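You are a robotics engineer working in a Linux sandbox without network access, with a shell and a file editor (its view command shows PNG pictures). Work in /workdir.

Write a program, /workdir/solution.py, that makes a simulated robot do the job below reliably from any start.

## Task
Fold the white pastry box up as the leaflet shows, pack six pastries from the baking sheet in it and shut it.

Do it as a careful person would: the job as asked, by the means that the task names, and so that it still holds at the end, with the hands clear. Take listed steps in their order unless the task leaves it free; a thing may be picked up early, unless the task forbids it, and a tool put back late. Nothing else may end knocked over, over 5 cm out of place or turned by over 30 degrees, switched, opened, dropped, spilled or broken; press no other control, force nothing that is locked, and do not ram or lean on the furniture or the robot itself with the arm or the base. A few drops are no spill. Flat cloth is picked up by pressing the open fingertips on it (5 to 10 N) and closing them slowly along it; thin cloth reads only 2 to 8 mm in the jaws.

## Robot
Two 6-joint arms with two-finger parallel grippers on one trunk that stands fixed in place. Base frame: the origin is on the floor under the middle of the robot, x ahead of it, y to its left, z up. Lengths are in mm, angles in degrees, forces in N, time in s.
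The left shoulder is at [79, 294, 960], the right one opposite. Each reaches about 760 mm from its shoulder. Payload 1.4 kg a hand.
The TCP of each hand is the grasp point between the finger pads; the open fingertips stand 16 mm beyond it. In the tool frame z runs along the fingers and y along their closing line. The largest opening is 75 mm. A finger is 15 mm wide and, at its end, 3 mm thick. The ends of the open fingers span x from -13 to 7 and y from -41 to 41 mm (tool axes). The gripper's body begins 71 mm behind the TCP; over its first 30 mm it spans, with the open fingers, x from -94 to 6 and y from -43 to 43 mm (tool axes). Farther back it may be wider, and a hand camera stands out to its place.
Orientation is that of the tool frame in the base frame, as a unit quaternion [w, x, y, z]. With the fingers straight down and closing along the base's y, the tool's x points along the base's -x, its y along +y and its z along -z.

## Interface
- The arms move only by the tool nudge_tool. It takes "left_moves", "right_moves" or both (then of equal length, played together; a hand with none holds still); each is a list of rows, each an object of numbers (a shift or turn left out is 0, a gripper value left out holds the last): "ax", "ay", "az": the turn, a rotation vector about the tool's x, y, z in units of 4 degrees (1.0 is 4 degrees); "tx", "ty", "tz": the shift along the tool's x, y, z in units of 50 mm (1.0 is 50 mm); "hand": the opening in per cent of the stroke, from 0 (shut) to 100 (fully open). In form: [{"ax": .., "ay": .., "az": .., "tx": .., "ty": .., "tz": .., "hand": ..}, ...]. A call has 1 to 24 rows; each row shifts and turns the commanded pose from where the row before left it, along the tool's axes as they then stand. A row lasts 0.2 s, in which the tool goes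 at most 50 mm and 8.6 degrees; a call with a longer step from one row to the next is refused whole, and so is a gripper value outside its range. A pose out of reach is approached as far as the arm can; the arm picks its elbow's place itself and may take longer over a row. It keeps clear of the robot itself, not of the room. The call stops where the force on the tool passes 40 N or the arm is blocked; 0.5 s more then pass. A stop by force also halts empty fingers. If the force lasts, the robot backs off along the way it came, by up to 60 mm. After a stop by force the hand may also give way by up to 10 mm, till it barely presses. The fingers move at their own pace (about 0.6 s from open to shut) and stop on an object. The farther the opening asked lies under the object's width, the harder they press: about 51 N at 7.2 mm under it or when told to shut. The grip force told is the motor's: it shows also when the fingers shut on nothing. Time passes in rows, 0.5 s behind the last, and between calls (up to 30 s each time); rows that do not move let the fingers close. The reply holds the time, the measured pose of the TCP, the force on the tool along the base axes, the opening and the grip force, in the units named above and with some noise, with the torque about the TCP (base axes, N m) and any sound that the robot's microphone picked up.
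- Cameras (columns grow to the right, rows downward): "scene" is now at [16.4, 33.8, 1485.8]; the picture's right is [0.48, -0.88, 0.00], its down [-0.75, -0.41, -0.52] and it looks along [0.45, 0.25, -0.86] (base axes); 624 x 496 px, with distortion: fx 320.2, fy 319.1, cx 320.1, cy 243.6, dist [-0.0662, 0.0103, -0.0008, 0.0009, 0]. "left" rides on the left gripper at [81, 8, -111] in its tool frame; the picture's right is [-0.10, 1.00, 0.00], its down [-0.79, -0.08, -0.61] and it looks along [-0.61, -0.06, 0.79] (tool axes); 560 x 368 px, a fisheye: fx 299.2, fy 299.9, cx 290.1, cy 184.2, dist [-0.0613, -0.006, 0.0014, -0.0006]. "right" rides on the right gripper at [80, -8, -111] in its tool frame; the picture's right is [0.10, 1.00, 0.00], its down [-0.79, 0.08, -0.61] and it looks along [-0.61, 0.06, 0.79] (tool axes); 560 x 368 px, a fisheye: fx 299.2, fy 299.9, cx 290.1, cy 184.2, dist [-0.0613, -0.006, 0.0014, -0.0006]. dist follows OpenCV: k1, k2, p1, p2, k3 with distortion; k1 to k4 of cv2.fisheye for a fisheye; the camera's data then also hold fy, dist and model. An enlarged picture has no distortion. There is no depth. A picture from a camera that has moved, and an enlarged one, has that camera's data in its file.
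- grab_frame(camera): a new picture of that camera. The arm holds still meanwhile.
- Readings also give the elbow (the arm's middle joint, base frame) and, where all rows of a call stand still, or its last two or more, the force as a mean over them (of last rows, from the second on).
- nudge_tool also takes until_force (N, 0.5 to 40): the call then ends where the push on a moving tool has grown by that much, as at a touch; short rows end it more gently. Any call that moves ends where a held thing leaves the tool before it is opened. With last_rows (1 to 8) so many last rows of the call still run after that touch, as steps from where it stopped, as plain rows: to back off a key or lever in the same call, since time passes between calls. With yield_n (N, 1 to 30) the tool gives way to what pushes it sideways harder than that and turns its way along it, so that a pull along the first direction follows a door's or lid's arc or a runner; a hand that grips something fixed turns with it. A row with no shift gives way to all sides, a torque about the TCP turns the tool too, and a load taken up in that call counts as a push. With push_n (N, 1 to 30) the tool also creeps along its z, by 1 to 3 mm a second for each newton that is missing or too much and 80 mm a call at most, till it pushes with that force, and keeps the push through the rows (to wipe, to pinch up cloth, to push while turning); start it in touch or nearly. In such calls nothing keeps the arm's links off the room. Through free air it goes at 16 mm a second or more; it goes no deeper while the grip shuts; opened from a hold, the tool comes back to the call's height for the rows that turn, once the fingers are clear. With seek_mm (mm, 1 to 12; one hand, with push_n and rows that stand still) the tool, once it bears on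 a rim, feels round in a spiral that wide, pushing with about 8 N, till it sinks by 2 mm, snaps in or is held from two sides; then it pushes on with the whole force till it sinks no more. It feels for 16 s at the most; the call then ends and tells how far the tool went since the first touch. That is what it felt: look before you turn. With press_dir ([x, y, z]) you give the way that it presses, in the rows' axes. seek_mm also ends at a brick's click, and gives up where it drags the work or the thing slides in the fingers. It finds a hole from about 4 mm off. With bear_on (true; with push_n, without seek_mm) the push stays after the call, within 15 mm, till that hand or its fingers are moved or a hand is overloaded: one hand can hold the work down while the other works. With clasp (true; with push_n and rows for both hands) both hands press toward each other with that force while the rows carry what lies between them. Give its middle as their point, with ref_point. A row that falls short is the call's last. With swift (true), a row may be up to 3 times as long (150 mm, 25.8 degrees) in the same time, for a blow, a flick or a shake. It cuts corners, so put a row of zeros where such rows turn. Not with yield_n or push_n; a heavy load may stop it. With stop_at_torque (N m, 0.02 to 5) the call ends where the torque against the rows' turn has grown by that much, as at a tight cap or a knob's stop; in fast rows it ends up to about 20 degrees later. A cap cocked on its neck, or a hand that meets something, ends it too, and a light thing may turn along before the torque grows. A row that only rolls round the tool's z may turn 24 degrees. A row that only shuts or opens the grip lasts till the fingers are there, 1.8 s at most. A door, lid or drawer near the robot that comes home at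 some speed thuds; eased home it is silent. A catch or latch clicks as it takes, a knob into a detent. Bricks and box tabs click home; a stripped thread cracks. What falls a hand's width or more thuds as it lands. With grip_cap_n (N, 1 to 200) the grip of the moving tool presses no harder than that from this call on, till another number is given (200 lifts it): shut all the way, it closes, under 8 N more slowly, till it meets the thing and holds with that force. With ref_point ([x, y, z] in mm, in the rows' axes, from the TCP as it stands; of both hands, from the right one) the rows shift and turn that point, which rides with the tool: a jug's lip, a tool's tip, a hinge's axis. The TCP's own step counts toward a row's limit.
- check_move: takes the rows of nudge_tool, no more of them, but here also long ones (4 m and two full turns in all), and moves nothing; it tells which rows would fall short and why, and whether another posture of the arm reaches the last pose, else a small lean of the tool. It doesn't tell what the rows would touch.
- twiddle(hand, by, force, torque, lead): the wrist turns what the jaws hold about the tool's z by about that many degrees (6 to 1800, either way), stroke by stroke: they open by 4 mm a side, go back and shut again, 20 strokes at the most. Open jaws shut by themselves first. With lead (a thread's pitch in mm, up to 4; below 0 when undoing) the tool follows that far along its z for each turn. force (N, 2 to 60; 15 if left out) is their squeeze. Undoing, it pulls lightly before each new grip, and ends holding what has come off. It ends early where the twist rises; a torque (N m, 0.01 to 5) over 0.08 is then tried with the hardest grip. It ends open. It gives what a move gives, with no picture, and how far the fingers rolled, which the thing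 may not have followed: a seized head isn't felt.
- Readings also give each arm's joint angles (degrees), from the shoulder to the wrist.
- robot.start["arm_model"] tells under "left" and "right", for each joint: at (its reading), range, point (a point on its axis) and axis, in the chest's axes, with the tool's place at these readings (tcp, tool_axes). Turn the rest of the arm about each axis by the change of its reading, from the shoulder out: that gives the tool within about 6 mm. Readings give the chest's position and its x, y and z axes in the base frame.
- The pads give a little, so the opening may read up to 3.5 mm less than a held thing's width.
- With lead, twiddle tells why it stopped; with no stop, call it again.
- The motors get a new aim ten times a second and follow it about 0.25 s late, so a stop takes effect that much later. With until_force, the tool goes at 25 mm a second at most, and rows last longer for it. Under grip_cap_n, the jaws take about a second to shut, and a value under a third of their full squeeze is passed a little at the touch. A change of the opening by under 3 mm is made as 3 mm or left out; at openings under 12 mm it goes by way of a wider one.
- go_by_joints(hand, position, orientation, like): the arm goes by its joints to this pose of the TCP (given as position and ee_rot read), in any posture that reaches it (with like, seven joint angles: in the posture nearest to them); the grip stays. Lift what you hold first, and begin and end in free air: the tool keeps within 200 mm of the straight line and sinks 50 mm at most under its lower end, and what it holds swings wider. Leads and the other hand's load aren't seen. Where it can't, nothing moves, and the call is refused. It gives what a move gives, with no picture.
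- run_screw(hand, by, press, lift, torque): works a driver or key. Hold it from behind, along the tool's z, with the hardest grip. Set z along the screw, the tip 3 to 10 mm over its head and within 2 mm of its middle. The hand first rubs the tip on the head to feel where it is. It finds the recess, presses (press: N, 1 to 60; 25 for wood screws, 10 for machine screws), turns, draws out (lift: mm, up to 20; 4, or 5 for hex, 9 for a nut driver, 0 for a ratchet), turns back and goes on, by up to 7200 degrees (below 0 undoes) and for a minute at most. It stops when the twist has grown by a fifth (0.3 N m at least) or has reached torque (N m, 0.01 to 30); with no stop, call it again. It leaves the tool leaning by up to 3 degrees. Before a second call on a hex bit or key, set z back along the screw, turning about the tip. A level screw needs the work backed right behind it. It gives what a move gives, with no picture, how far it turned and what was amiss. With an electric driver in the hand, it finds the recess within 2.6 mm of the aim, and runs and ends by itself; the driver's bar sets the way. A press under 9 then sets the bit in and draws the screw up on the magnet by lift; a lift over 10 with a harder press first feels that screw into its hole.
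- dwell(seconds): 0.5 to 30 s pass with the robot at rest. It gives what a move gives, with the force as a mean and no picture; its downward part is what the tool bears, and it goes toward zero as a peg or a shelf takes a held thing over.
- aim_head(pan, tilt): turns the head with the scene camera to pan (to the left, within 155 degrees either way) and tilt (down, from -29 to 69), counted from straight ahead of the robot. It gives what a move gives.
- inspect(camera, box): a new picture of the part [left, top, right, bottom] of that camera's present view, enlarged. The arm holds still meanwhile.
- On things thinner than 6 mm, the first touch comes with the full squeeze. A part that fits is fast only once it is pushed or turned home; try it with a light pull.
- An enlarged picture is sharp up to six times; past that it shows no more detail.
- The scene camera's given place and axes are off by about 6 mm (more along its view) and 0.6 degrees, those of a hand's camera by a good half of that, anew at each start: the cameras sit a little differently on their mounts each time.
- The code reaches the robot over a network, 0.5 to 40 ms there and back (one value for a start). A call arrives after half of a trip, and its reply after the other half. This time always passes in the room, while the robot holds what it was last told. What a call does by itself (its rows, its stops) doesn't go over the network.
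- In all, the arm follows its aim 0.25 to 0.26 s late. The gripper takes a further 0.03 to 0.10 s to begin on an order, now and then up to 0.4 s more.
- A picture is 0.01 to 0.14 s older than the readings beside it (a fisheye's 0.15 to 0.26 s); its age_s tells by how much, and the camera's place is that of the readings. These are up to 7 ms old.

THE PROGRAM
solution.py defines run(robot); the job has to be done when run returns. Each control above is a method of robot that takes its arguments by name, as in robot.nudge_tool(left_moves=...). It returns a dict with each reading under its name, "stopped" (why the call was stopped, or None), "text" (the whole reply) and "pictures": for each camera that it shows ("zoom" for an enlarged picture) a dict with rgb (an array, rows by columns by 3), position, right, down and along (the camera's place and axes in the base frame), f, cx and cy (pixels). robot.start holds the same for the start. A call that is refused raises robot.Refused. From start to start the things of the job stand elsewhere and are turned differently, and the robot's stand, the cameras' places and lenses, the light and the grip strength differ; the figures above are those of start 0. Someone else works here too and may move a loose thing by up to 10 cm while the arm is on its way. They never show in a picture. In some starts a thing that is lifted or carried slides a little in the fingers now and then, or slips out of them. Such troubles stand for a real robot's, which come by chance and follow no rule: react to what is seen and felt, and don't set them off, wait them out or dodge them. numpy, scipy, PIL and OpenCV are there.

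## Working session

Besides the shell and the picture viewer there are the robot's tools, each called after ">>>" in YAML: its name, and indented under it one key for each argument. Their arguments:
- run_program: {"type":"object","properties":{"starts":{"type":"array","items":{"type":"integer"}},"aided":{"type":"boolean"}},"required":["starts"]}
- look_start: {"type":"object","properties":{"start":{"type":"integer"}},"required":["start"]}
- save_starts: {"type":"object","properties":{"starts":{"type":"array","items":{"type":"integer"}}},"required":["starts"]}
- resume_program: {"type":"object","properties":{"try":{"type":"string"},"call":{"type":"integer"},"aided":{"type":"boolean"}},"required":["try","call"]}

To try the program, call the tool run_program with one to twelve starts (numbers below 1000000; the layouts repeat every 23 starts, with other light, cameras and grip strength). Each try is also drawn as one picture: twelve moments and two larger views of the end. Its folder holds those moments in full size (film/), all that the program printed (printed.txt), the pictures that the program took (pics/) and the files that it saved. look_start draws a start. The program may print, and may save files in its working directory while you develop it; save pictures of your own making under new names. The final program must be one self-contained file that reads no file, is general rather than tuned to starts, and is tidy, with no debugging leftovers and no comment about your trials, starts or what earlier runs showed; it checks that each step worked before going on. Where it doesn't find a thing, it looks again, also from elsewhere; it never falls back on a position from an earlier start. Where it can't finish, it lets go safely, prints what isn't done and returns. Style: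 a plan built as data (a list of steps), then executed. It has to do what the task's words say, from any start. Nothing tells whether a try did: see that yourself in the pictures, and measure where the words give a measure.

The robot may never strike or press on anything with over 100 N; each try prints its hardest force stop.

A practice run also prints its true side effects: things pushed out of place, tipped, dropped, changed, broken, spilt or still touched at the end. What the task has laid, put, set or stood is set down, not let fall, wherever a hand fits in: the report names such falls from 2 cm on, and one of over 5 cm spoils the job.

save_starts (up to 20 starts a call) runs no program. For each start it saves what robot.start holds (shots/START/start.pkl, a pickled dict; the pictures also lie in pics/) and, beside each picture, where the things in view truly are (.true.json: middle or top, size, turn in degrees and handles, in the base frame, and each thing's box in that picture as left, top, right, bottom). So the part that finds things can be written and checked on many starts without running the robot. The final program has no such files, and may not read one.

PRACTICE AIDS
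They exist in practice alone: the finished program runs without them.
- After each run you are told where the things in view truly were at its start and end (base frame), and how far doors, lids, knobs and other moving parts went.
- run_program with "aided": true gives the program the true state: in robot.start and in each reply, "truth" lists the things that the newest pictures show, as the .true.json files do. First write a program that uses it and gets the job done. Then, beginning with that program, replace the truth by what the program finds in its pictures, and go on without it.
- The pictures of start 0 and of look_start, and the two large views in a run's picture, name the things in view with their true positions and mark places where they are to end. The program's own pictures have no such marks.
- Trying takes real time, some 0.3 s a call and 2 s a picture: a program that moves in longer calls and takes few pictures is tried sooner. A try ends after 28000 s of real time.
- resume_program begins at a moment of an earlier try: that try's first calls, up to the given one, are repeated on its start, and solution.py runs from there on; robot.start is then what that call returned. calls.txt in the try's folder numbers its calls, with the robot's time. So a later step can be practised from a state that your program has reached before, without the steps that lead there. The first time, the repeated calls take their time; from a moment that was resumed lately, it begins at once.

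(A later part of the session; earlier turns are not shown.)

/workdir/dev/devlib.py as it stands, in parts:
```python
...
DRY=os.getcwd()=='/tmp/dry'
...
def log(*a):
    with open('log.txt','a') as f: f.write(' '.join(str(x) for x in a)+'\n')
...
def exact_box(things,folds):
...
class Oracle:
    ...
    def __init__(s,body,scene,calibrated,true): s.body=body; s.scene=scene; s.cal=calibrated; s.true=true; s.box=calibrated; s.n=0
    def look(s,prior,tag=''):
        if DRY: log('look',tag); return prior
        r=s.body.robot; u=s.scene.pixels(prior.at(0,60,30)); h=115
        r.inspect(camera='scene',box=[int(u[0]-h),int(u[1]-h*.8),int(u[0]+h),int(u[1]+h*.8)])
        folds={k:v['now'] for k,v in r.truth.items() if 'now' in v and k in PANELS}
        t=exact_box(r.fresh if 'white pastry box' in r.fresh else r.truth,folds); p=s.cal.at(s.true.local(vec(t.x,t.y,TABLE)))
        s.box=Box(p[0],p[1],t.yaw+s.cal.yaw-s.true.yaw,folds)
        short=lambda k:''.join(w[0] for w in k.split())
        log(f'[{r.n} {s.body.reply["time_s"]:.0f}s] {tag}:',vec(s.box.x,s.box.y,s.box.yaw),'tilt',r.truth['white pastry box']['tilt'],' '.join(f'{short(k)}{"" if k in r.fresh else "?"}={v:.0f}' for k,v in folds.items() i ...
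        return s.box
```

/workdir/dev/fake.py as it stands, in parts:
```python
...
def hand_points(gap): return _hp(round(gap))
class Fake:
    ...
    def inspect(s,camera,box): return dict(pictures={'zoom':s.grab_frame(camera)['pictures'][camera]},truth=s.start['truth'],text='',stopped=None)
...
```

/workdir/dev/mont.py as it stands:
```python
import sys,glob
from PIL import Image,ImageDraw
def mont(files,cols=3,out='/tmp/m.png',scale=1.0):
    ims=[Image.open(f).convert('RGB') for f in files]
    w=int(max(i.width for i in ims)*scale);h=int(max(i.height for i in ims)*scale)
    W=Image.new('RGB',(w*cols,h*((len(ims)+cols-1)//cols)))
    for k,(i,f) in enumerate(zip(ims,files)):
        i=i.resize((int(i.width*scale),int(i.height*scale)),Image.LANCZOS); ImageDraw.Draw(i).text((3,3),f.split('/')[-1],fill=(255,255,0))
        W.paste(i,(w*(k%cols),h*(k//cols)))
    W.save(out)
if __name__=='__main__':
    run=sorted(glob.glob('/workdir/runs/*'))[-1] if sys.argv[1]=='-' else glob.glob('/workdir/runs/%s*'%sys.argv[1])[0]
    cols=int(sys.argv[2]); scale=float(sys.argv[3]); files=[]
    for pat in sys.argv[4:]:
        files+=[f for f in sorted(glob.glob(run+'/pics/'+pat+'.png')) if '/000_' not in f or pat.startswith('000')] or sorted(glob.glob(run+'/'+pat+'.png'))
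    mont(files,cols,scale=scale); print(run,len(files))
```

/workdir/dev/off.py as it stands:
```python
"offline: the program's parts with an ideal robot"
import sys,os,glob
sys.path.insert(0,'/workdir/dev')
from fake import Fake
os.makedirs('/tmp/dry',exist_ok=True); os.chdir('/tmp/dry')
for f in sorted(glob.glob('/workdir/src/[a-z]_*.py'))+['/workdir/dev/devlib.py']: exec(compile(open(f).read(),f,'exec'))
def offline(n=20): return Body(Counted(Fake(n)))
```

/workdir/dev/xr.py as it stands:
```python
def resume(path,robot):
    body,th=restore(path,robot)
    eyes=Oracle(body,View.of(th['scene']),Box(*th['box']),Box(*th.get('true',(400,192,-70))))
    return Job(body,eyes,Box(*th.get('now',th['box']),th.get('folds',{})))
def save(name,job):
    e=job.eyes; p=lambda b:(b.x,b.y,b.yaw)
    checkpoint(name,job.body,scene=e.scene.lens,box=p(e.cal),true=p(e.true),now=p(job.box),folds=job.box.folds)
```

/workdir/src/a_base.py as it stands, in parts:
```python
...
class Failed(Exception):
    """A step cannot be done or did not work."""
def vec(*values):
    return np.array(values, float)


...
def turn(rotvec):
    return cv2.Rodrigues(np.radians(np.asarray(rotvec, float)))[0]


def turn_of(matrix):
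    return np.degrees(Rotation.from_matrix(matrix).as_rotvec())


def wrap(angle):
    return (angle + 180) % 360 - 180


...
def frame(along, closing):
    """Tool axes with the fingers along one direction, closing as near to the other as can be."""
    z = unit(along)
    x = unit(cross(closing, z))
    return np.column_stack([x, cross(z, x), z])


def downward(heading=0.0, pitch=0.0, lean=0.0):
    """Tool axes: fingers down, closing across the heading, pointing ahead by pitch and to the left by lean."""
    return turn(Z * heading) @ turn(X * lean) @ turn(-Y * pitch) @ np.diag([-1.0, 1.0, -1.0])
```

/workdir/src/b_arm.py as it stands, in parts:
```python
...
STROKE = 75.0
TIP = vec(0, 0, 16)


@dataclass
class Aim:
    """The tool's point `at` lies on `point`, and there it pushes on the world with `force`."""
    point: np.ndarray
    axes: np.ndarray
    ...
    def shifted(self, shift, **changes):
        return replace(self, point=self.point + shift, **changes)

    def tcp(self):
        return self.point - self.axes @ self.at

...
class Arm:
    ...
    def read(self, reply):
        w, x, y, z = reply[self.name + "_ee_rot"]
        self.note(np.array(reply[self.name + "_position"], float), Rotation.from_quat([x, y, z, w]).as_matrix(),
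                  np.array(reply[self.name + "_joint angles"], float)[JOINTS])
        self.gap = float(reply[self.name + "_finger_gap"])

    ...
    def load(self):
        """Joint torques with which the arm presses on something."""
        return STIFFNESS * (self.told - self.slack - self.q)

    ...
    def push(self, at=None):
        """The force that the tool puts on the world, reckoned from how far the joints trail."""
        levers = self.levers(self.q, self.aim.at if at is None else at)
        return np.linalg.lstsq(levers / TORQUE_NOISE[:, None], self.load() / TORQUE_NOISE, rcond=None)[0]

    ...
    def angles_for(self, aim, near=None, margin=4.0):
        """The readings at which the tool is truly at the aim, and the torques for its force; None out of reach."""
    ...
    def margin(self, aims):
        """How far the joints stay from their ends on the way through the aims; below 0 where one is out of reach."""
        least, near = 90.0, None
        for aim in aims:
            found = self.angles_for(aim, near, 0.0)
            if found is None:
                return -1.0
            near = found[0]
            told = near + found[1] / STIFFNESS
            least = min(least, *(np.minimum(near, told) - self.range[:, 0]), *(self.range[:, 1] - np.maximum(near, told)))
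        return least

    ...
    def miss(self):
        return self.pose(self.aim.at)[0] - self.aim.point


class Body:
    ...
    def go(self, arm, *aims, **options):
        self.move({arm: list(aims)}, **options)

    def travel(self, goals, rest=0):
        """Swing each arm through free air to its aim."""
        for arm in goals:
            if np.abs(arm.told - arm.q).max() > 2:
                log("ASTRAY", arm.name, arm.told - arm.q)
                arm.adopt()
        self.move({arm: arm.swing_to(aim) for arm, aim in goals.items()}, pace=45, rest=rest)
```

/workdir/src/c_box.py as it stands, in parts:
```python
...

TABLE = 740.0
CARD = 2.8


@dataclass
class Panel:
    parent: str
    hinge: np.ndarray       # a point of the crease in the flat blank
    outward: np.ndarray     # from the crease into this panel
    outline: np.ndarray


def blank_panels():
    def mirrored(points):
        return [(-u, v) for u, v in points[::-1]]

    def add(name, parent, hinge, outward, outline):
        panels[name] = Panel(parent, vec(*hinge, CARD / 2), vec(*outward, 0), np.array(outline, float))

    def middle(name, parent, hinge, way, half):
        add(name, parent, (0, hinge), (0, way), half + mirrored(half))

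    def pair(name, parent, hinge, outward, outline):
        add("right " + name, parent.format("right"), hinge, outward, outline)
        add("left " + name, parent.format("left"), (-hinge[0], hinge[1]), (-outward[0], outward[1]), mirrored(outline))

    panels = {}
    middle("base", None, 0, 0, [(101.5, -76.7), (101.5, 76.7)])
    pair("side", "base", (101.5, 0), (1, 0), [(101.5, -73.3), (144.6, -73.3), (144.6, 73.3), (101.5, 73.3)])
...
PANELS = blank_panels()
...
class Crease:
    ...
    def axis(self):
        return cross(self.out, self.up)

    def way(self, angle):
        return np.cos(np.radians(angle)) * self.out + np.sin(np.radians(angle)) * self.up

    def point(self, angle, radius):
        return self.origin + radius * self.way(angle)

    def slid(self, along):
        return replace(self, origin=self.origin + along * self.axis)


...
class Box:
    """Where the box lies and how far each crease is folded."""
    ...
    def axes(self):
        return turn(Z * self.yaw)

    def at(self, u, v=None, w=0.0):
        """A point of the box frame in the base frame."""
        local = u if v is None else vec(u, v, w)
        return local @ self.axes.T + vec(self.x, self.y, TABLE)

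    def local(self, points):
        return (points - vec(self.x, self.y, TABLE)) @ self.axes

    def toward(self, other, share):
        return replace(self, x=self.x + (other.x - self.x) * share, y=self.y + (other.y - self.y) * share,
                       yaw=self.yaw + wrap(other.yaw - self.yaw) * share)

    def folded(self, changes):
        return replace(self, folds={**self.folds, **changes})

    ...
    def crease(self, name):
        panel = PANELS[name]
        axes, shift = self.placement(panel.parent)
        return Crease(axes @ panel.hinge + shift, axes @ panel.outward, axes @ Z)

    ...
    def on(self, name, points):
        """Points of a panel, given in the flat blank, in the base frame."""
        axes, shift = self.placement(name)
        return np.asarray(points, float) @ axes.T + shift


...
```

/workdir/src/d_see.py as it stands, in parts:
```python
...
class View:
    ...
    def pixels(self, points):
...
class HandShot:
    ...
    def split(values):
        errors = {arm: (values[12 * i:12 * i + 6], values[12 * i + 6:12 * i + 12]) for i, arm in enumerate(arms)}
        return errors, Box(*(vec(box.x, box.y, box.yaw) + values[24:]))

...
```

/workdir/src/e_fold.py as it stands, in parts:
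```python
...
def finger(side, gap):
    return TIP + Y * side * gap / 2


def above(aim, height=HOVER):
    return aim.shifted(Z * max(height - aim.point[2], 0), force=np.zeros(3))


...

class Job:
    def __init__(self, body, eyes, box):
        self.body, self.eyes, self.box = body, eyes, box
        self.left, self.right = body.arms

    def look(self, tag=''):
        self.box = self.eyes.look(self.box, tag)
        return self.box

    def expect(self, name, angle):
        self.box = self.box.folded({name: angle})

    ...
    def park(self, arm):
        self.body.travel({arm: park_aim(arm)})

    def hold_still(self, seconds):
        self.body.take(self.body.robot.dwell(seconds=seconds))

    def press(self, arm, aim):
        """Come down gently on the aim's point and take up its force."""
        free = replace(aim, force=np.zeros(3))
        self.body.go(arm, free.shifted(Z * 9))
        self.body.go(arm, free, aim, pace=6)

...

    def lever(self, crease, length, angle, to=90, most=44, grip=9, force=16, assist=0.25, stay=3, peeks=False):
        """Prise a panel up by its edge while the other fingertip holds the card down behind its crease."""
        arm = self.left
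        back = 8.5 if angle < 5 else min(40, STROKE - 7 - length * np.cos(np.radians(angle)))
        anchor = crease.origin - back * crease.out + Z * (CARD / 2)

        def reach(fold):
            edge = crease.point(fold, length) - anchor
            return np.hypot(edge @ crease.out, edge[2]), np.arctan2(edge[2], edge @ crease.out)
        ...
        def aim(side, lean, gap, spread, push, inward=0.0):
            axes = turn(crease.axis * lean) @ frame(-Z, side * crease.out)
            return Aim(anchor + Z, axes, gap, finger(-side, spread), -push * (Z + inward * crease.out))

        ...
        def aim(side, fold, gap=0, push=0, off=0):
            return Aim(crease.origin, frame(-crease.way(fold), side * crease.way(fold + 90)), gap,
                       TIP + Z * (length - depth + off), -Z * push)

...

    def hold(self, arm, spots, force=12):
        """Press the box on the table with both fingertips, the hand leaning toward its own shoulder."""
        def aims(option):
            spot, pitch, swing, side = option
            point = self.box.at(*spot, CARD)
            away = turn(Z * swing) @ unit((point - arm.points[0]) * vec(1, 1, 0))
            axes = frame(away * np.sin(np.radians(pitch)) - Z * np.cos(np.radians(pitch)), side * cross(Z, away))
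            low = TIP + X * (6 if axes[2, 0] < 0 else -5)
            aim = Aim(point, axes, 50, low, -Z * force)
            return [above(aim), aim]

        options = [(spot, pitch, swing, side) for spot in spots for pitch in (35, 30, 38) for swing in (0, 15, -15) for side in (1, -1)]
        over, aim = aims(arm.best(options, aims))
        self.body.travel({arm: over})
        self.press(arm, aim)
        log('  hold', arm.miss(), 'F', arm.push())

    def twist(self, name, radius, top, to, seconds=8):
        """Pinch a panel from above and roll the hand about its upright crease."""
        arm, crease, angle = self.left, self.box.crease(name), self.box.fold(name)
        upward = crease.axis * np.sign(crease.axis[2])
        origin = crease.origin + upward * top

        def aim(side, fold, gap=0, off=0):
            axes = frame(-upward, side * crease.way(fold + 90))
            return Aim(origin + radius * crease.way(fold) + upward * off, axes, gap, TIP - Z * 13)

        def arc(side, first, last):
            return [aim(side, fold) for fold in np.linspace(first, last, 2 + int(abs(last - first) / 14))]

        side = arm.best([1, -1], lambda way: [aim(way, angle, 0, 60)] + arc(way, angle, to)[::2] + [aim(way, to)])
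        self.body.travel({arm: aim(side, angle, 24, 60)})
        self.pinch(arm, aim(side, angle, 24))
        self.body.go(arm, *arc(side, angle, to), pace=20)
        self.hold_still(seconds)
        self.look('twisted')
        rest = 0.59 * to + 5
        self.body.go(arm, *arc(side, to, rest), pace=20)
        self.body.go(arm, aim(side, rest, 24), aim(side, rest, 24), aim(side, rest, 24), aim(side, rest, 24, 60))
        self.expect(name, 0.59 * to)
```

View /tmp/m.png

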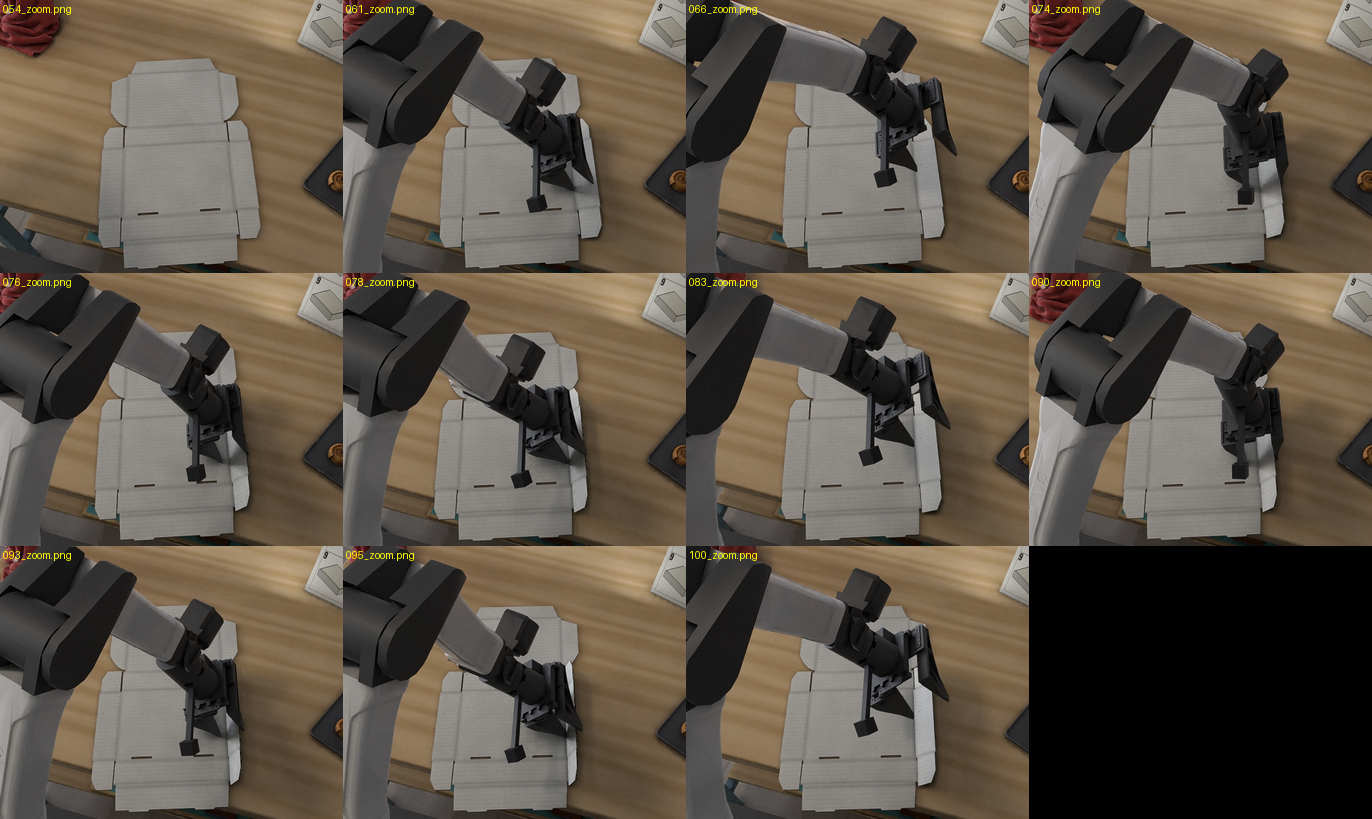

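```bash
cd /workdir; cat > dev/f1.py <<'EOF'
exec(open('/workdir/dev/off.py').read())
from fake import hand_points
import json
def clear(aim,gap=26):
    P=hand_points(gap)@aim.axes.T+aim.tcp(); B=P[hand_points(0)[:,2]<-30]
    return B[:,2].min()-740>8 and np.maximum(P[:,0]-150,P[:,2]-895).min()>15
for n in range(23):
    b=offline(n); t=b.robot.truth['white pastry box']; box=Box(*t['centre'][:2],t['yaw'])
    out=[]
    for name in('right side','left side'):
        c0=box.crease(name); res={}
        for arm in b.arms:
            best=None
            for th in(35,45,55,65,75,90):
                for along in(0,-45,45):
                    for psi in(0,-25,25,-45,45):
                        for side in(1,-1):
                            c=c0.slid(along); d=-c.way(th)*np.cos(np.radians(psi))+c.axis*np.sin(np.radians(psi))
                            a=Aim(c.point(25,43),frame(d,side*c.way(th+90)),26,TIP-Z*13)
                            if clear(a) and arm.angles_for(a,None,5) is not None and arm.angles_for(a.shifted(-d*30),None,5) is not None: best=(th,along,psi); break
                        if best: break
                    if best: break
                if best: break
            lv=0
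            for tilt in(40,33,25):
                for along in(0,-45,45):
                    for side in(1,-1):
                        c=c0.slid(along); aims=[Aim(c.origin-15*c.out,turn(c.axis*l)@frame(-Z,side*c.out),60,finger(-side,60),-Z*18) for l in(-4,tilt)]
                        if not lv and arm.margin(aims)>2 and all(clear(a,60) for a in aims): lv=tilt
            if best or lv: out.append(f'{name[0]}S {arm.name[0]}: lever {lv} pinch {best}')
    print(n,int(box.x),int(box.y),int(box.yaw),' | '.join(out))
EOF
time python3 dev/f1.py
```

```text
0 367 307 -106 rS l: lever 40 pinch (35, 0, 0) | rS r: lever 0 pinch (35, 0, 0) | lS l: lever 40 pinch (45, 0, 25)
1 489 294 -13 lS l: lever 33 pinch (45, 45, 0) | lS r: lever 0 pinch (65, 0, 45)
2 544 107 -20 lS l: lever 0 pinch (35, 0, 0) | lS r: lever 0 pinch (45, 0, 25)
3 463 219 22 rS l: lever 40 pinch (90, 0, 0) | lS l: lever 40 pinch (45, -45, 0) | lS r: lever 0 pinch (45, -45, 25)
4 400 278 -105 rS l: lever 40 pinch (35, 0, -25) | rS r: lever 0 pinch (35, 0, 0) | lS l: lever 40 pinch (45, 0, 25)
5 417 296 -68 rS l: lever 40 pinch (55, 0, -25) | rS r: lever 0 pinch (35, 0, -25) | lS l: lever 40 pinch (35, 0, 0)
6 434 279 -34 rS l: lever 40 pinch (75, 0, -25) | rS r: lever 0 pinch (75, 45, -45) | lS l: lever 40 pinch (45, 45, 0) | lS r: lever 0 pinch (90, -45, 45)
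7 329 216 -8 rS l: lever 40 pinch (75, 0, 0) | rS r: lever 0 pinch (75, 45, -45)
8 460 289 -4 rS l: lever 40 pinch None | lS l: lever 40 pinch (55, 0, -25) | lS r: lever 0 pinch (65, 0, 45)
9 436 98 -72 rS l: lever 40 pinch (75, 0, -25) | rS r: lever 0 pinch (35, 0, 0) | lS l: lever 40 pinch (35, 0, 0) | lS r: lever 0 pinch (75, -45, 45)
10 436 281 -111 rS l: lever 40 pinch (35, 0, 0) | rS r: lever 0 pinch (35, 0, 0) | lS l: lever 40 pinch (55, 0, 25)
11 518 181 147 rS l: lever 33 pinch (35, 0, 0) | rS r: lever 0 pinch (65, 0, 45) | lS r: lever 0 pinch (90, 45, -45)
12 441 244 -89 rS l: lever 40 pinch (45, 0, -25) | rS r: lever 0 pinch (35, 0, 0) | lS l: lever 40 pinch (35, 0, 25)
13 395 290 -132 rS l: lever 40 pinch (35, -45, 0) | rS r: lever 0 pinch (35, 0, 25) | lS l: lever 40 pinch (55, 0, 25)
14 467 156 -84 rS l: lever 40 pinch (65, 0, -45) | rS r: lever 0 pinch (35, 0, 0) | lS l: lever 40 pinch (35, 0, 0)
15 499 205 -6 lS l: lever 33 pinch (55, 0, 0) | lS r: lever 0 pinch (55, 0, 25)
16 399 241 -72 rS l: lever 40 pinch (55, 0, -25) | rS r: lever 0 pinch (35, 0, 0) | lS l: lever 40 pinch (35, 0, 0)
17 288 134 -90 rS l: lever 40 pinch (55, -45, -25) | rS r: lever 25 pinch (35, 0, 0) | lS l: lever 40 pinch (35, 0, 0)
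18 461 198 18 rS l: lever 40 pinch (90, 0, 0) | lS l: lever 40 pinch (55, 0, 0) | lS r: lever 0 pinch (55, 0, 0)
19 400 205 -28 rS l: lever 40 pinch (90, 0, 0) | rS r: lever 0 pinch (65, 45, -45) | lS l: lever 40 pinch (55, 45, -25) | lS r: lever 0 pinch (90, 0, 45)
20 400 192 -70 rS l: lever 40 pinch (55, 0, -25) | rS r: lever 0 pinch (35, 0, 0) | lS l: lever 40 pinch (35, 0, 0)
21 483 147 -30 rS r: lever 0 pinch (75, 45, -45) | lS l: lever 33 pinch (35, 45, 0) | lS r: lever 0 pinch (55, -45, 25)
22 436 131 33 rS l: lever 40 pinch (65, 0, 45) | lS l: lever 40 pinch (45, -45, 0) | lS r: lever 0 pinch (45, 0, 25)
real	0m38.847s
user	0m38.677s
sys	0m0.159s
```

```bash
cd /workdir; python3 - <<'EOF'
s=open('src/e_fold.py').read()
a=s.index('    def lever('); b=s.index('    def hold(')
s=s[:a]+'''    def lever(self, crease, length, angle, to=90, most=40, force=17, stay=2):
        """Prise a panel up by its edge while the other fingertip holds the card down behind its crease."""
        arm, flat = self.left, angle < 5
        back = 8.5 if flat else min(40, STROKE - 7 - length * np.cos(np.radians(angle)))
        anchor = crease.origin - back * crease.out + Z * (CARD / 2)

        def reach(fold):
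            edge = crease.point(fold, length) - anchor
            return np.hypot(edge @ crease.out, edge[2]), np.arctan2(edge[2], edge @ crease.out)

        span, rise = reach(angle)
        height = span * np.sin(rise + (np.arcsin(CARD / span) if flat else 0))
        stroke = [(np.degrees(rise - np.arcsin(height / span)), np.sqrt(span ** 2 - height ** 2))
                  for span, rise in map(reach, np.arange(angle, to + 1, 5))]
        stroke = [(lean, gap) for lean, gap in stroke if lean <= most]
        wide = min(STROKE, stroke[0][1] + 9)

        def aim(side, lean, gap, spread, push):
            axes = turn(crease.axis * lean) @ frame(-Z, side * crease.out)
            return Aim(anchor + Z, axes, gap, finger(-side, spread), -push * Z)

        (first, opening), (last, _) = stroke[0], stroke[-1]
        side = arm.best([1, -1], lambda way: [aim(way, lean, wide, wide, force) for lean in (first - 1, last)])
        self.body.travel({arm: above(aim(side, first - 1, wide, wide, 0), TABLE + 70)})
        self.press(arm, aim(side, first - 1, wide, wide, force))
        self.body.go(arm, aim(side, first, opening - 9, opening, force), rest=2, grip_cap_n=15 if flat else 9)
        log('  lever', angle, 'back', back, 'gap', arm.gap, 'exp', vec(*stroke[0]), arm.miss())
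        tight = opening - arm.gap + (6 if flat else 2.5)
        self.body.go(arm, *[aim(side, lean, gap - tight, gap, force) for lean, gap in stroke[1::2] + stroke[-1:]], pace=20)
        log('    gap', arm.gap, 'exp', vec(*stroke[-1]), arm.miss(), arm.push())
        self.look('  in')
        if stay:
            self.hold_still(stay)
        self.body.go(arm, aim(side, last, STROKE, STROKE, 0.6 * force), aim(side, last, STROKE, STROKE, 0), pace=15, rest=1)
        self.rise(arm, TABLE + 70)

    def pinch(self, arm, entry, held=None, grip=25):
        """Go in along the fingers and shut them on the card."""
        self.body.go(arm, entry.shifted(-entry.axes[:, 2] * 30), entry, pace=20)
        self.body.go(arm, replace(entry, gap=0), rest=1, grip_cap_n=grip)
        self.body.go(arm, replace(held or entry, gap=0), rest=2, pace=8)
        log('  pinch', arm.gap, arm.miss(), arm.push())
        if not 1.2 < arm.gap < 6:
            raise Failed("the fingers missed the card")

    def take(self, name, length, then, folds=(35, 45, 55, 65, 75, 90)):
        """Pinch a panel by its edge so that the aims of then(grasp) are in reach."""
        arm, box, angle = self.left, self.box, self.box.fold(name)

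        def aims(option):
            grasp, fold = option
            entry = grasp.entry(box, fold)
            return [entry.shifted(-entry.axes[:, 2] * 30), entry, grasp.aim(box, fold)] + then(grasp)

        options = [(Grasp(name, length, side, along, slant), max(fold, angle)) for fold in folds if fold <= angle + 38
                   for slant in (0, 25, -25) for along in (0, 40, -40) for side in (1, -1)]
        grasp, fold = option = arm.best(options, aims)
        log('  take', option)
        over, entry, held = aims(option)[:3]
        self.body.travel({arm: above(over, TABLE + 70)})
        self.pinch(arm, entry, held)
        self.expect(name, fold)
        return grasp

    def swing(self, grasp, to, push=3):
        """Fold the pinched panel to that angle."""
        first = self.box.fold(grasp.name)
        self.body.go(self.left, *[grasp.aim(self.box, fold, push=push) for fold in np.linspace(first, to, 2 + int(abs(to - first) / 15))[1:]], pace=20)
        self.expect(grasp.name, to)

    def carry(self, grasp, poses):
        """Move the box over the table by the pinched panel."""
        aims, fold = [], self.box.fold(grasp.name)
        for pose in poses:
            steps = 1 + int(abs(wrap(pose.yaw - self.box.yaw)) / 10)
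            aims += [grasp.aim(self.box.toward(pose, share), fold) for share in np.arange(1, steps + 1) / steps]
            self.box = self.box.toward(pose, 1)
        self.body.go(self.left, grasp.aim(self.box, fold) if not aims else aims[0], *aims[1:], pace=25)

    def drop(self, grasp):
        aim = grasp.aim(self.box, self.box.fold(grasp.name))
        self.body.go(self.left, aim)
        self.body.go(self.left, *[replace(aim, gap=40)] * 3, aim.shifted(-aim.axes[:, 2] * 45, gap=40))

    def prise(self, name, length, enough):
        for _ in range(6):
            box = self.look(name)
            if box.fold(name) >= enough:
                return
            crease = box.crease(name)
            self.lever(crease.slid(-25 * np.sign(crease.axis @ (crease.origin - self.left.points[0]))), length, box.fold(name), most=34 if box.fold(name) < 5 else 40)
            self.expect(name, box.fold(name) + 14)

'''+s[b:]
s=s.replace('''class Job:''','''@dataclass
class Grasp:
    """Where and how the fingers pinch a panel."""
    name: str
    length: float
    side: int
    along: float = 0.0
    slant: float = 0.0
    depth: float = 14.0

    def aim(self, box, fold, push=0.0):
        crease = box.crease(self.name).slid(self.along)
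        inward = crease.axis * np.sin(np.radians(self.slant)) - crease.way(fold) * np.cos(np.radians(self.slant))
        return Aim(crease.point(fold, self.length), frame(inward, self.side * crease.way(fold + 90)), 0,
                   TIP - Z * self.depth, -Z * push)

    def entry(self, box, fold):
        """The open fingers astride the edge of the panel as it now stands."""
        angle, crease = box.fold(self.name), box.crease(self.name).slid(self.along)
        aside = self.depth * np.tan(np.radians(fold - angle))
        return replace(self.aim(box, fold), point=crease.point(angle, self.length) + crease.way(fold + 90) * aside / 2, gap=22 + aside)


class Job:''')
s=s.replace("self.pinch(arm, aim(side, angle, 24))","self.pinch(arm, aim(side, angle, 24))")
open('src/e_fold.py','w').write(s)
EOF
cat > dev/x2.py <<'EOF'
def run(robot):
    job=resume('/workdir/runs/020_start20/ck_cal.pkl',robot); L=job.left
    S=Box(400,290,-92); A=Box(380,220,-5)
    n='left side'; job.prise(n,43.1,18)
    g=job.take(n,43.1,lambda g:[g.aim(job.box,90),g.aim(S,90),g.aim(S,139,4)])
    job.swing(g,90); job.look('up'); job.carry(g,[Box(400,290,-72),S]); job.look('carried'); job.swing(g,139,4)
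    log('torque',L.load(),L.push()); job.hold_still(10); job.look('bent'); job.swing(g,86,2); job.drop(g); job.expect(n,82); job.rise(L)
    n='right side'; job.prise(n,43.1,18)
    g=job.take(n,43.1,lambda g:[g.aim(job.box,90),g.aim(job.box,139,4),g.aim(job.box,90),g.aim(job.box.toward(A,.5),86),g.aim(A,86)])
    job.swing(g,139,4); job.hold_still(10); job.look('bent'); job.swing(g,86,2)
    job.carry(g,[Box(400,290,-60),Box(390,260,-30),A]); job.drop(g); job.expect(n,82); job.rise(L)
    job.park(L); job.look('A')
    save('A',job)
EOF
dev/mk xr.py x2.py; python3 dev/fake.py 20; grep -v look /tmp/dry/log.txt | grep -v 'table -\?[0-9]* plate [2-9][0-9]'| cut -c1-150
```

```text
built
dry ok 51 calls 312 rows 88 s; cpu 1.8
  lever 0.0 back 8.5 gap 42.59997201256512 exp [-3.1 51.6] [-13.7  14.9 -26.3]
    gap 34.12805986840723 exp [30.7 49.1] [ 19.  -17.9 -38.7] [ 0.1 -0.2 -0. ]
  lever 14.0 back 26.180254197504553 gap 59.0 exp [ 0. 68.] [-14.   15.7 -27.6]
    gap 42.99337751060957 exp [37.  54.5] [ 24.8 -23.1 -47.1] [ 0.1 -0.2 -0.1]
  take (Grasp(name='left side', length=43.1, side=-1, along=0, slant=0, depth=14.0), 35)
  pinch 2.5 [ 0.1 -2.   1.8] [-0.6  0.7  0.3]
torque [-0.3 -0.6  0.7 -0.1 -0.1 -0.1] [ 0.1  0.3 -0.6]
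  lever 0.0 back 8.5 gap 42.599972012565146 exp [-3.1 51.6] [ -6.   -4.2 -30.7]
    gap 34.12805986840728 exp [30.7 49.1] [-13.   26.7 -39.8] [0.2 0.6 2.2]
  lever 14.0 back 26.180254197504553 gap 59.000000000000014 exp [ 0. 68.] [ -6.8  -4.3 -29.7]
    gap 42.99337751060957 exp [37.  54.5] [ -4.2  28.8 -40.5] [ 0.2  0.1 -0.1]
  take (Grasp(name='right side', length=43.1, side=1, along=0, slant=-25, depth=14.0), 35)
  pinch 2.5 [1.1 1.8 2. ] [-0.7 -0.3  0.2]
CHECKPOINT A call 98
```

>>> resume_program:
  try: "020_start20"
  call: 42
  aided: true

```text
start 20: the program ran to its end; ended at 197 s after 71 calls; force stops 0; side effects: none; picture: runs/034_start20/film.png
truly, at the start (base frame, mm): white pastry box middle [400.0, 192.0, 741.0], turned -70.0 degrees; pastry middle [473.0, -276.0, 753.0], turned -50.0 degrees; white pastry box inside top [402.0, 192.0, 743.0], turned -70.0 degrees; pastry middle [435.0, -173.0, 753.0], turned -81.0 degrees; pastry middle [539.0, -135.0, 753.0], turned -74.0 degrees; pastry middle [468.0, -102.0, 753.0], turned 19.0 degrees; pastry middle [402.0, -243.0, 753.0], turned 92.0 degrees; pastry middle [506.0, -205.0, 753.0], turned 41.0 degrees; white pastry box inner wall middle [261.0, 142.0, 741.0], turned to -0.0 degrees (shut 90.0, open 0.0); white pastry box wall top middle [284.0, 150.0, 741.0], turned to -0.0 degrees (shut 90.0, open 0.0); white pastry box front wall middle [307.0, 159.0, 741.0], turned to -0.0 degrees (shut 90.0, open 0.0); white pastry box right front ear middle [347.0, 42.0, 741.0], turned to 0.0 degrees (shut 90.0, open 0.0); white pastry box right side middle [441.0, 76.0, 741.0], turned to 0.0 degrees (shut 90.0, open 0.0); white pastry box left front ear middle [264.0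, 274.0, 741.0], turned to -0.0 degrees (shut 90.0, open 0.0); white pastry box left side middle [359.0, 308.0, 741.0], turned to 0.0 degrees (shut 90.0, open 0.0); white pastry box back wall middle [493.0, 225.0, 741.0], turned to -0.0 degrees (shut 90.0, open 0.0)
truly, at the end (base frame, mm): white pastry box middle [377.0, 227.0, 742.0], turned -5.0 degrees; pastry middle [473.0, -276.0, 753.0], turned -50.0 degrees; white pastry box inside top [377.0, 228.0, 743.0], turned -5.0 degrees; pastry middle [435.0, -173.0, 753.0], turned -81.0 degrees; pastry middle [539.0, -135.0, 753.0], turned -74.0 degrees; pastry middle [468.0, -102.0, 753.0], turned 19.0 degrees; pastry middle [402.0, -243.0, 753.0], turned 92.0 degrees; pastry middle [506.0, -205.0, 753.0], turned 41.0 degrees; white pastry box left lid wing middle [281.0, 430.0, 742.0], turned to 0.1 degrees (shut 90.0, open 0.0); white pastry box lid flap middle [402.0, 505.0, 741.0], turned to 0.0 degrees (shut 90.0, open 0.0); white pastry box lid middle [394.0, 417.0, 742.0], turned to -0.0 degrees (shut 90.0, open 0.0); white pastry box left back ear middle [281.0, 333.0, 763.0], turned to -1.1 degrees (shut 90.0, open 0.0); white pastry box back wall middle [386.0, 325.0, 742.0], turned to 0.0 degrees (shut 90.0, open 0.0); white pastry box right lid wing middle [507.0, 410.0, 742.0], turned to 0.1 degrees (shut 90.0, open 0.0); white pastry box left side middle [273.0, 236.0, 763.0], turned to 81.2 degrees (shut 90.0, open 0.0); white pastry box right back ear middle [490.0, 315.0, 763.0], turned to -1.1 degrees (shut 90.0, open 0.0)
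truly, parts that move: white pastry box inner wall turns from 90 (shut) to 0 (open) degrees: -0 at the start, -0 to -0 on the way, 0 at the end; white pastry box wall top turns from 90 (shut) to 0 (open) degrees: -0 at the start, -0 to -0 on the way, 0 at the end; white pastry box front wall turns from 90 (shut) to 0 (open) degrees: -0 at the start, -0 to 0.2 on the way, 0 at the end; white pastry box right front ear turns from 90 (shut) to 0 (open) degrees: 0 at the start, -5.4 to 0.3 on the way, -1 at the end; white pastry box right side turns from 90 (shut) to 0 (open) degrees: 0 at the start, 0 to 138.2 on the way, 81.9 at the end; white pastry box left front ear turns from 90 (shut) to 0 (open) degrees: -0 at the start, -5.2 to -0 on the way, -1 at the end; white pastry box left side turns from 90 (shut) to 0 (open) degrees: 0 at the start, 0 to 138 on the way, 81.2 at the end; white pastry box back wall turns from 90 (shut) to 0 (open) degrees: -0 at the start, -0.2 to 0.1 on the way, 0 at the end
```

```bash
cd /workdir; cut -c1-200 $(ls -d runs/*|tail -1)/log.txt; cd dev; python3 mont.py - 5 0.45 '*_zoom'
```

```text
[43 70s] left side: [404.7 185.  -71.4] tilt 0 
  lever 0.0 back 8.5 gap 52.4 exp [-3.1 51.6] [-2.8  0.9 -0.1]
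    gap 45.8 exp [30.7 49.1] [-3.4  1.   0.7] [ -0.2   0.4 -16.8]
[49 80s]   in: [404.8 185.5 -71.3] tilt 0 ls=9
[53 85s] left side: [404.8 185.5 -71.3] tilt 0 ls=9
  lever 9.3 back 25.46651862286661 gap 66.1 exp [ 0. 68.] [-2.4  1.3  0.3]
    gap 51.9 exp [38. 56.] [-4.1  5.9  1.1] [  0.2  -0.5 -16.3]
[59 93s]   in: [405.5 185.  -71.3] tilt 0 ls=60
[63 98s] left side: [405.6 185.  -71.2] tilt 0 ls=30
  take (Grasp(name='left side', length=43.1, side=-1, along=0, slant=0, depth=14.0), 35)
  pinch 2.5 [-2.  -2.6  0.1] [-0.5  1.   0.4]
[69 110s] up: [407.3 182.5 -71.2] tilt 0 ls=88
[71 112s] carried: [404.6 283.  -91.4] tilt 1 ls=85
torque [ 0.3  1.2  0.5 -0.4 -0.4  0.1] [ 0.5 -0.1 -3.6]
[74 125s] bent: [406.2 279.6 -91.7] tilt 0 lfe=-5 ls=138 lbe=-5
[79 131s] right side: [410.1 275.9 -92.2] tilt 0 ls=82
  lever 0.6 back 8.5 gap 47.7 exp [-3.1 51.6] [-3.7 -0.4  0.6]
    gap 39.0 exp [30.7 49.1] [-3.4  0.7 -1.2] [ -0.6   1.  -16.5]
[85 141s]   in: [410.5 275.9 -92.1] tilt 0 rs=10 ls=82
[89 146s] right side: [410.5 275.9 -92.1] tilt 0 rs=10 ls=82
  lever 10.4 back 25.608069607943065 gap 65.4 exp [ 0. 68.] [-0.9  0.6  0.3]
    gap 47.3 exp [37.8 55.7] [-0.3 -3.8 -0.8] [ -0.4   1.8 -16.1]
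[95 154s]   in: [412.  280.9 -93. ] tilt 0 rs=24 ls=82
[99 160s] right side: [412.  281.3 -92.9] tilt 0 rs=24 ls=82
  take (Grasp(name='right side', length=43.1, side=1, along=0, slant=-25, depth=14.0), 35)
  pinch 2.3 [-0.5  2.   1.5] [-0.7  0.  -0.7]
[106 184s] bent: [415.6 280.6 -92.8] tilt 0 rfe=-5 rs=138 ls=81 rbe=-6
[113 197s] A: [382.5 220.5  -5.9] tilt 0 rfe?=-5 rs?=138 ls=81
CHECKPOINT A call 113
/workdir/runs/034_start20 15
```

View /tmp/m.png

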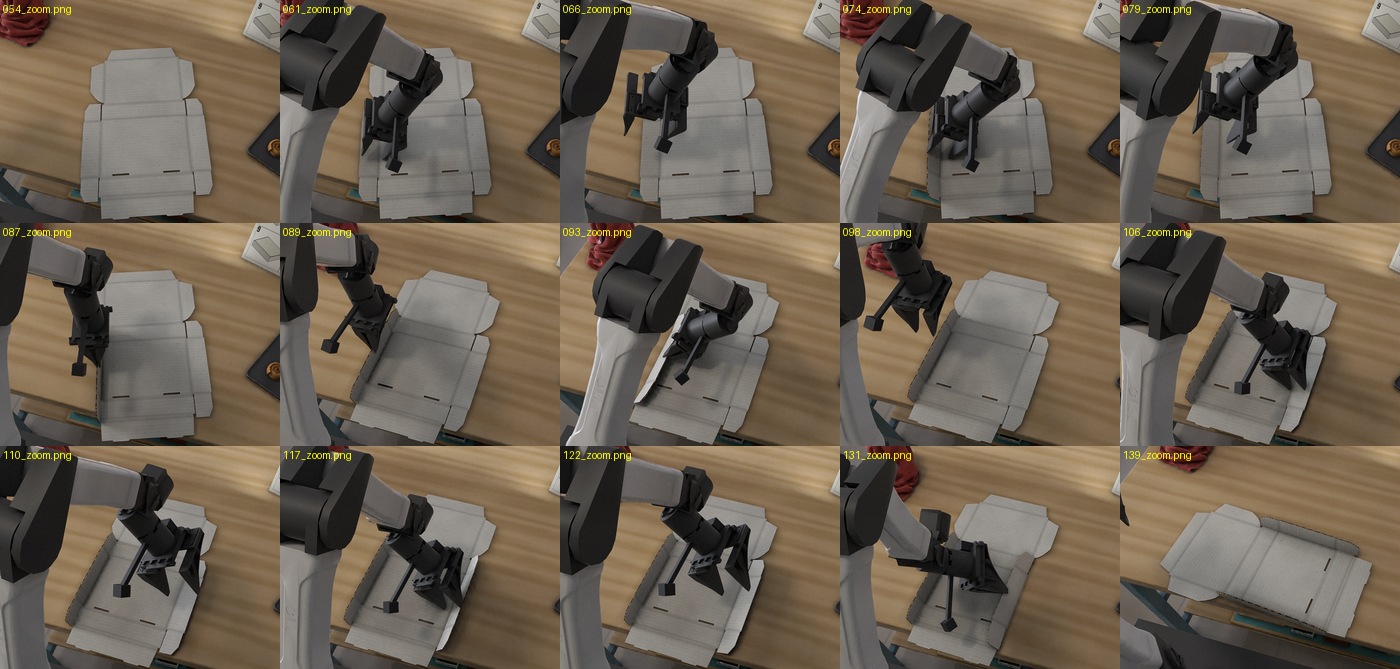

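```bash
cd /workdir; python3 - <<'EOF'
s=open('src/e_fold.py').read()
a=s.index('    def twist(')
s=s[:a]+'''    def twist(self, name, radius, top, to, seconds=8, push=5):
        """Pinch a panel from above and roll the hand about its upright crease."""
        arm, crease, angle = self.left, self.box.crease(name), self.box.fold(name)
        upward = crease.axis * np.sign(crease.axis[2])
        origin = crease.origin + upward * top

        def aim(side, fold, gap=0, off=0, force=0):
            axes = frame(-upward, side * crease.way(fold + 90))
            return Aim(origin + radius * crease.way(fold) + upward * off, axes, gap, TIP - Z * 14, -Z * force)

        def arc(side, first, last):
            return [aim(side, fold, force=push) for fold in np.linspace(first, last, 2 + int(abs(last - first) / 14))]

        side = arm.best([1, -1], lambda way: [aim(way, angle, 0, 45)] + arc(way, angle, to)[::2] + [aim(way, to)])
        self.body.travel({arm: aim(side, angle, 24, 45)})
        self.pinch(arm, aim(side, angle, 24))
        self.body.go(arm, *arc(side, angle, to), pace=20)
        log('  twisted', arm.miss(), arm.push(), turn_of(arm.pose()[1] @ arm.aim.axes.T))
        self.hold_still(seconds)
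        self.look('twisted')
        rest = 0.57 * to + 5
        self.body.go(arm, *arc(side, to, rest), aim(side, rest), pace=20)
        self.body.go(arm, aim(side, rest, 24), aim(side, rest, 24), aim(side, rest, 24), aim(side, rest, 24, 45))
        self.expect(name, 0.57 * to)
'''
open('src/e_fold.py','w').write(s)
s=open('dev/devlib.py').read()
a=s.index('    def look(s,prior')
s=s[:a]+'''    def look(s,prior,tag=''):
        if DRY: log('look',tag); return prior
        r=s.body.robot; seen={}
        for v,h in((60,115),(-110,55),(230,55)):
            if v!=60 and not any(k not in seen for k,p in PANELS.items() if k!='base' and (p.outline[:,1].mean()<0)==(v<0)): continue
            if v!=60 and tag.startswith(' '): continue
            u=s.scene.pixels(prior.at(0,v,30)); r.inspect(camera='scene',box=[int(u[0]-h),int(u[1]-h*.8),int(u[0]+h),int(u[1]+h*.8)]); seen.update(r.fresh)
        folds={**prior.folds,**{k:v['now'] for k,v in seen.items() if 'now' in v and k in PANELS}}
        t=exact_box(seen if 'white pastry box' in seen else r.truth,folds); p=s.cal.at(s.true.local(vec(t.x,t.y,TABLE)))
        s.box=Box(p[0],p[1],t.yaw+s.cal.yaw-s.true.yaw,folds)
        if abs(wrap(s.box.yaw-prior.yaw))>120: s.box.yaw=wrap(s.box.yaw+180)
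        short=lambda k:''.join(w[0] for w in k.split())
        log(f'[{r.n} {s.body.reply["time_s"]:.0f}s] {tag}:',vec(s.box.x,s.box.y,s.box.yaw),'tilt',r.truth['white pastry box']['tilt'],' '.join(f'{short(k)}{"" if k in seen else "?"}={v:.0f}' for k,v in folds.items() if abs(v)>1.5))
        return s.box
'''
open('dev/devlib.py','w').write(s)
EOF
cat > dev/x2.py <<'EOF'
def run(robot):
    job=resume('/workdir/runs/034_start20/ck_A.pkl',robot); L=job.left
    job.box=job.box.folded({'right side':82,'right front ear':0})
    for n in('right back ear','left back ear','right front ear','left front ear'):
        job.look(n); job.twist(n,25,19,150 if 'back' in n else 145,8 if 'back' in n else 3)
    job.park(L); job.look('ears'); save('ears',job)
EOF
dev/mk xr.py x2.py; python3 dev/fake.py 20; grep -v look /tmp/dry/log.txt | grep -v 'table -\?[0-9]* plate [2-9][0-9]'| cut -c1-150
```

```text
built
dry ok 30 calls 279 rows 71 s; cpu 0.6
  pinch 2.5 [-2.2 -0.1 -5.4] [-0.1 -0.6  1.4]
  twisted [ -0.4   5.3 -14.5] [-0.4 -0.3 -0.2] [ 1.4 -0.   0.5]
  pinch 2.5 [-3.1 -1.7 -3.1] [-0.7  0.9  4.5]
  twisted [-9.5 -1.  -5.1] [-0.3 -0.2 -0.2] [-0.5  1.5 -0.5]
  pinch 2.5 [-3.1 -1.8 -5.6] [0.2 0.7 1.8]
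  twisted [ -0.9  -4.2 -15.1] [-0.2  0.4 -0.2] [-1.   0.2 -0.6]
  pinch 2.5 [-1.8  3.1 -3.5] [-0.9 -0.6  3.5]
  !! call 27: hands 464 table 63 plate 8
  twisted [-9.3  6.7 -5.9] [-0.2  0.3 -0.2] [1.3 1.4 0.5]
  !! call 28: hands 528 table 69 plate 9
  !! call 29: hands 528 table 79 plate 14
CHECKPOINT ears call 146
```

```bash
cd /workdir; python3 - <<'EOF'
s=open('src/b_arm.py').read()
s=s.replace('''TIP = vec(0, 0, 16)
''','''TIP = vec(0, 0, 16)
TABLE = 740.0
MOUNT_FRONT, MOUNT_TOP = 150.0, 895.0                # the plate that carries the arms
BULK = np.array([(x, y, z) for x in (-94, 6) for y in (-45, 45) for z in (-68, -135)]
                + [(x, y, z) for x in (70, 106) for y in (-25, 25) for z in (-102, -138)]
                + [(-44 + x, y, z) for x, y in ((45, 0), (-45, 0), (0, 45), (0, -45)) for z in (-180, -240)], float)
''')
s=s.replace('''    def toward(self, other, share):
        def mix''','''    def room(self):
        """How far the gripper's body and camera stay from the table and from the robot's plate."""
        spread = (self.gap or 0) / 2 + 25
        roots = np.array([(x, y, -58) for x in (-85, 6) for y in (-spread, spread)])
        points = np.vstack([BULK, roots]) @ self.axes.T + self.tcp()
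        return min(points[:, 2].min() - TABLE, np.maximum(points[:, 0] - MOUNT_FRONT, points[:, 2] - MOUNT_TOP).min() - 8)

    def toward(self, other, share):
        def mix''')
s=s.replace('''            found = self.angles_for(aim, near, 0.0)
            if found is None:''','''            found = self.angles_for(aim, near, 0.0) if aim.room() > 7 else None
            if found is None:''')
open('src/b_arm.py','w').write(s)
s=open('src/c_box.py').read()
s=s.replace("TABLE = 740.0\n","")
open('src/c_box.py','w').write(s)
EOF
dev/mk xr.py x2.py; python3 dev/fake.py 20 2>&1 | tail -3; grep '!!' /tmp/dry/log.txt | grep -v 'table -\?[0-9]* plate [2-9][0-9]'| cut -c1-150
```

```text
built
  File "<string>", line 877, in twist
  File "<string>", line 288, in best
Failed: the left hand cannot reach [258. 135. 827.]
```

```bash
cd /workdir; cat > dev/x2.py <<'EOF'
def move(job,goal,n='right side'):
    a=job.box.fold(n); g=job.take(n,43.1,lambda g:[g.aim(goal,a)],folds=(a,)); job.carry(g,[goal]); job.drop(g)
def run(robot):
    job=resume('/workdir/runs/034_start20/ck_A.pkl',robot); L=job.left
    job.box=job.box.folded({'right side':82,'right front ear':0})
    move(job,Box(410,215,-3))
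    for n in('right back ear','left back ear','right front ear','left front ear'):
        job.look(n); job.twist(n,25,19,150 if 'back' in n else 145,8 if 'back' in n else 3)
    job.park(L); job.look('ears'); save('ears',job)
EOF
dev/mk xr.py x2.py; python3 dev/fake.py 20 2>&1 | tail -3; grep '!!' /tmp/dry/log.txt | grep -v 'table -\?[0-9]* plate [2-9][0-9]'| cut -c1-150
```

```text
built
  File "<string>", line 332, in move
  File "<string>", line 247, in rows_to
Failed: the left hand cannot reach [502. 283. 831.]
```

```bash
cd /workdir; cat > dev/f2.py <<'EOF'
exec(open('/workdir/dev/off.py').read())
b=offline(20); L=b.left
print('tip z range above table for pitch (fingers pointing away = lean toward robot)')
for r in range(160,681,40):
    row=[]
    for pitch in(-16,-8,0,8,16,30,45):
        ok=[z for z in range(0,330,10) if L.angles_for(Aim(vec(60+r,300,740+z),downward(0,pitch)),None,3) is not None]
        row.append(f'{pitch}:{ok[0]}-{ok[-1]}' if ok else f'{pitch}:-')
    print(r,' '.join(f'{x:12s}' for x in row))
EOF
python3 dev/f2.py
```

```text
tip z range above table for pitch (fingers pointing away = lean toward robot)
160 -16:0-210    -8:0-230     0:0-250      8:0-280      16:0-300     30:60-320    45:110-320  
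200 -16:0-210    -8:0-230     0:0-260      8:0-290      16:0-320     30:20-320    45:100-320  
240 -16:0-200    -8:0-230     0:0-260      8:0-290      16:0-320     30:0-320     45:80-320   
280 -16:0-180    -8:0-220     0:0-260      8:0-290      16:0-320     30:0-320     45:0-320    
320 -16:0-160    -8:0-200     0:0-240      8:0-280      16:0-320     30:0-320     45:0-320    
360 -16:0-120    -8:0-170     0:0-220      8:0-270      16:0-310     30:0-320     45:0-320    
400 -16:0-50     -8:0-130     0:0-200      8:0-250      16:0-300     30:0-320     45:0-320    
440 -16:-        -8:0-60      0:0-150      8:0-220      16:0-270     30:0-320     45:0-320    
480 -16:-        -8:-         0:0-70       8:0-160      16:0-230     30:0-320     45:0-320    
520 -16:-        -8:-         0:-          8:0-50       16:0-170     30:0-290     45:0-320    
560 -16:-        -8:-         0:-          8:-          16:0-30      30:0-220     45:0-320    
600 -16:-        -8:-         0:-          8:-          16:-         30:0-130     45:0-290    
640 -16:-        -8:-         0:-          8:-          16:-         30:-         45:0-220    
680 -16:-        -8:-         0:-          8:-          16:-         30:-         45:0-80     
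```

```bash
cd /workdir; python3 - <<'EOF'
s=open('src/e_fold.py').read()
a=s.index('    def twist(')
s=s[:a]+'''    def twist(self, name, spot, to, seconds=8, push=5):
        """Pinch an ear from above, stand its side upright and roll the hand about its crease."""
        arm, angle = self.left, self.box.fold(name)
        upright = self.box.folded({PANELS[name].parent: 89})

        def aim(side, fold, gap=0, force=0):
            box = upright.folded({name: fold})
            return Aim(box.on(name, spot), frame(-Z, side * box.crease(name).way(fold + 90)), gap, TIP - Z * 14, -Z * force)

        def arc(side, first, last):
            return [aim(side, fold, force=push) for fold in np.linspace(first, last, 2 + int(abs(last - first) / 14))]

        side = arm.best([1, -1], lambda way: [aim(way, angle).shifted(Z * 35)] + arc(way, angle, to)[::2] + [aim(way, to)])
        entry = replace(aim(side, angle, 26), point=self.box.on(name, spot))
        self.body.travel({arm: entry.shifted(Z * 35)})
        self.pinch(arm, entry, aim(side, angle))
        self.body.go(arm, *arc(side, angle, to), pace=20)
        log('  twisted', arm.miss(), arm.push(), turn_of(arm.pose()[1] @ arm.aim.axes.T))
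        self.hold_still(seconds)
        self.look(' twisted')
        rest = 0.57 * to + 5
        self.body.go(arm, *arc(side, to, rest), aim(side, rest), pace=20)
        self.body.go(arm, *[aim(side, rest, 24)] * 3, aim(side, rest, 24).shifted(Z * 35))
        self.expect(name, 0.57 * to)
'''
open('src/e_fold.py','w').write(s)
EOF
cat > dev/x2.py <<'EOF'
def move(job,goal,n='right side'):
    a=job.box.fold(n); g=job.take(n,43.1,lambda g:[g.aim(goal,89)],folds=(89,)); job.carry(g,[goal]); job.drop(g)
def run(robot):
    job=resume('/workdir/runs/034_start20/ck_A.pkl',robot); L=job.left
    job.box=job.box.folded({'right side':82,'right front ear':0})
    move(job,Box(395,250,-3))
    for n in('right back ear','left back ear','right front ear','left front ear'):
        job.look(n); job.twist(n,(143 if 'right' in n else -143,98 if 'back' in n else -98,1.4),150 if 'back' in n else 145,8 if 'back' in n else 3)
    job.park(L); job.look('ears'); save('ears',job)
EOF
dev/mk xr.py x2.py; python3 dev/fake.py 20 2>&1 | tail -3; grep '!!' /tmp/dry/log.txt | grep -v 'table -\?[0-9]* plate [2-9][0-9]'| cut -c1-150
```

```text
built
dry ok 38 calls 319 rows 83 s; cpu 0.7
```

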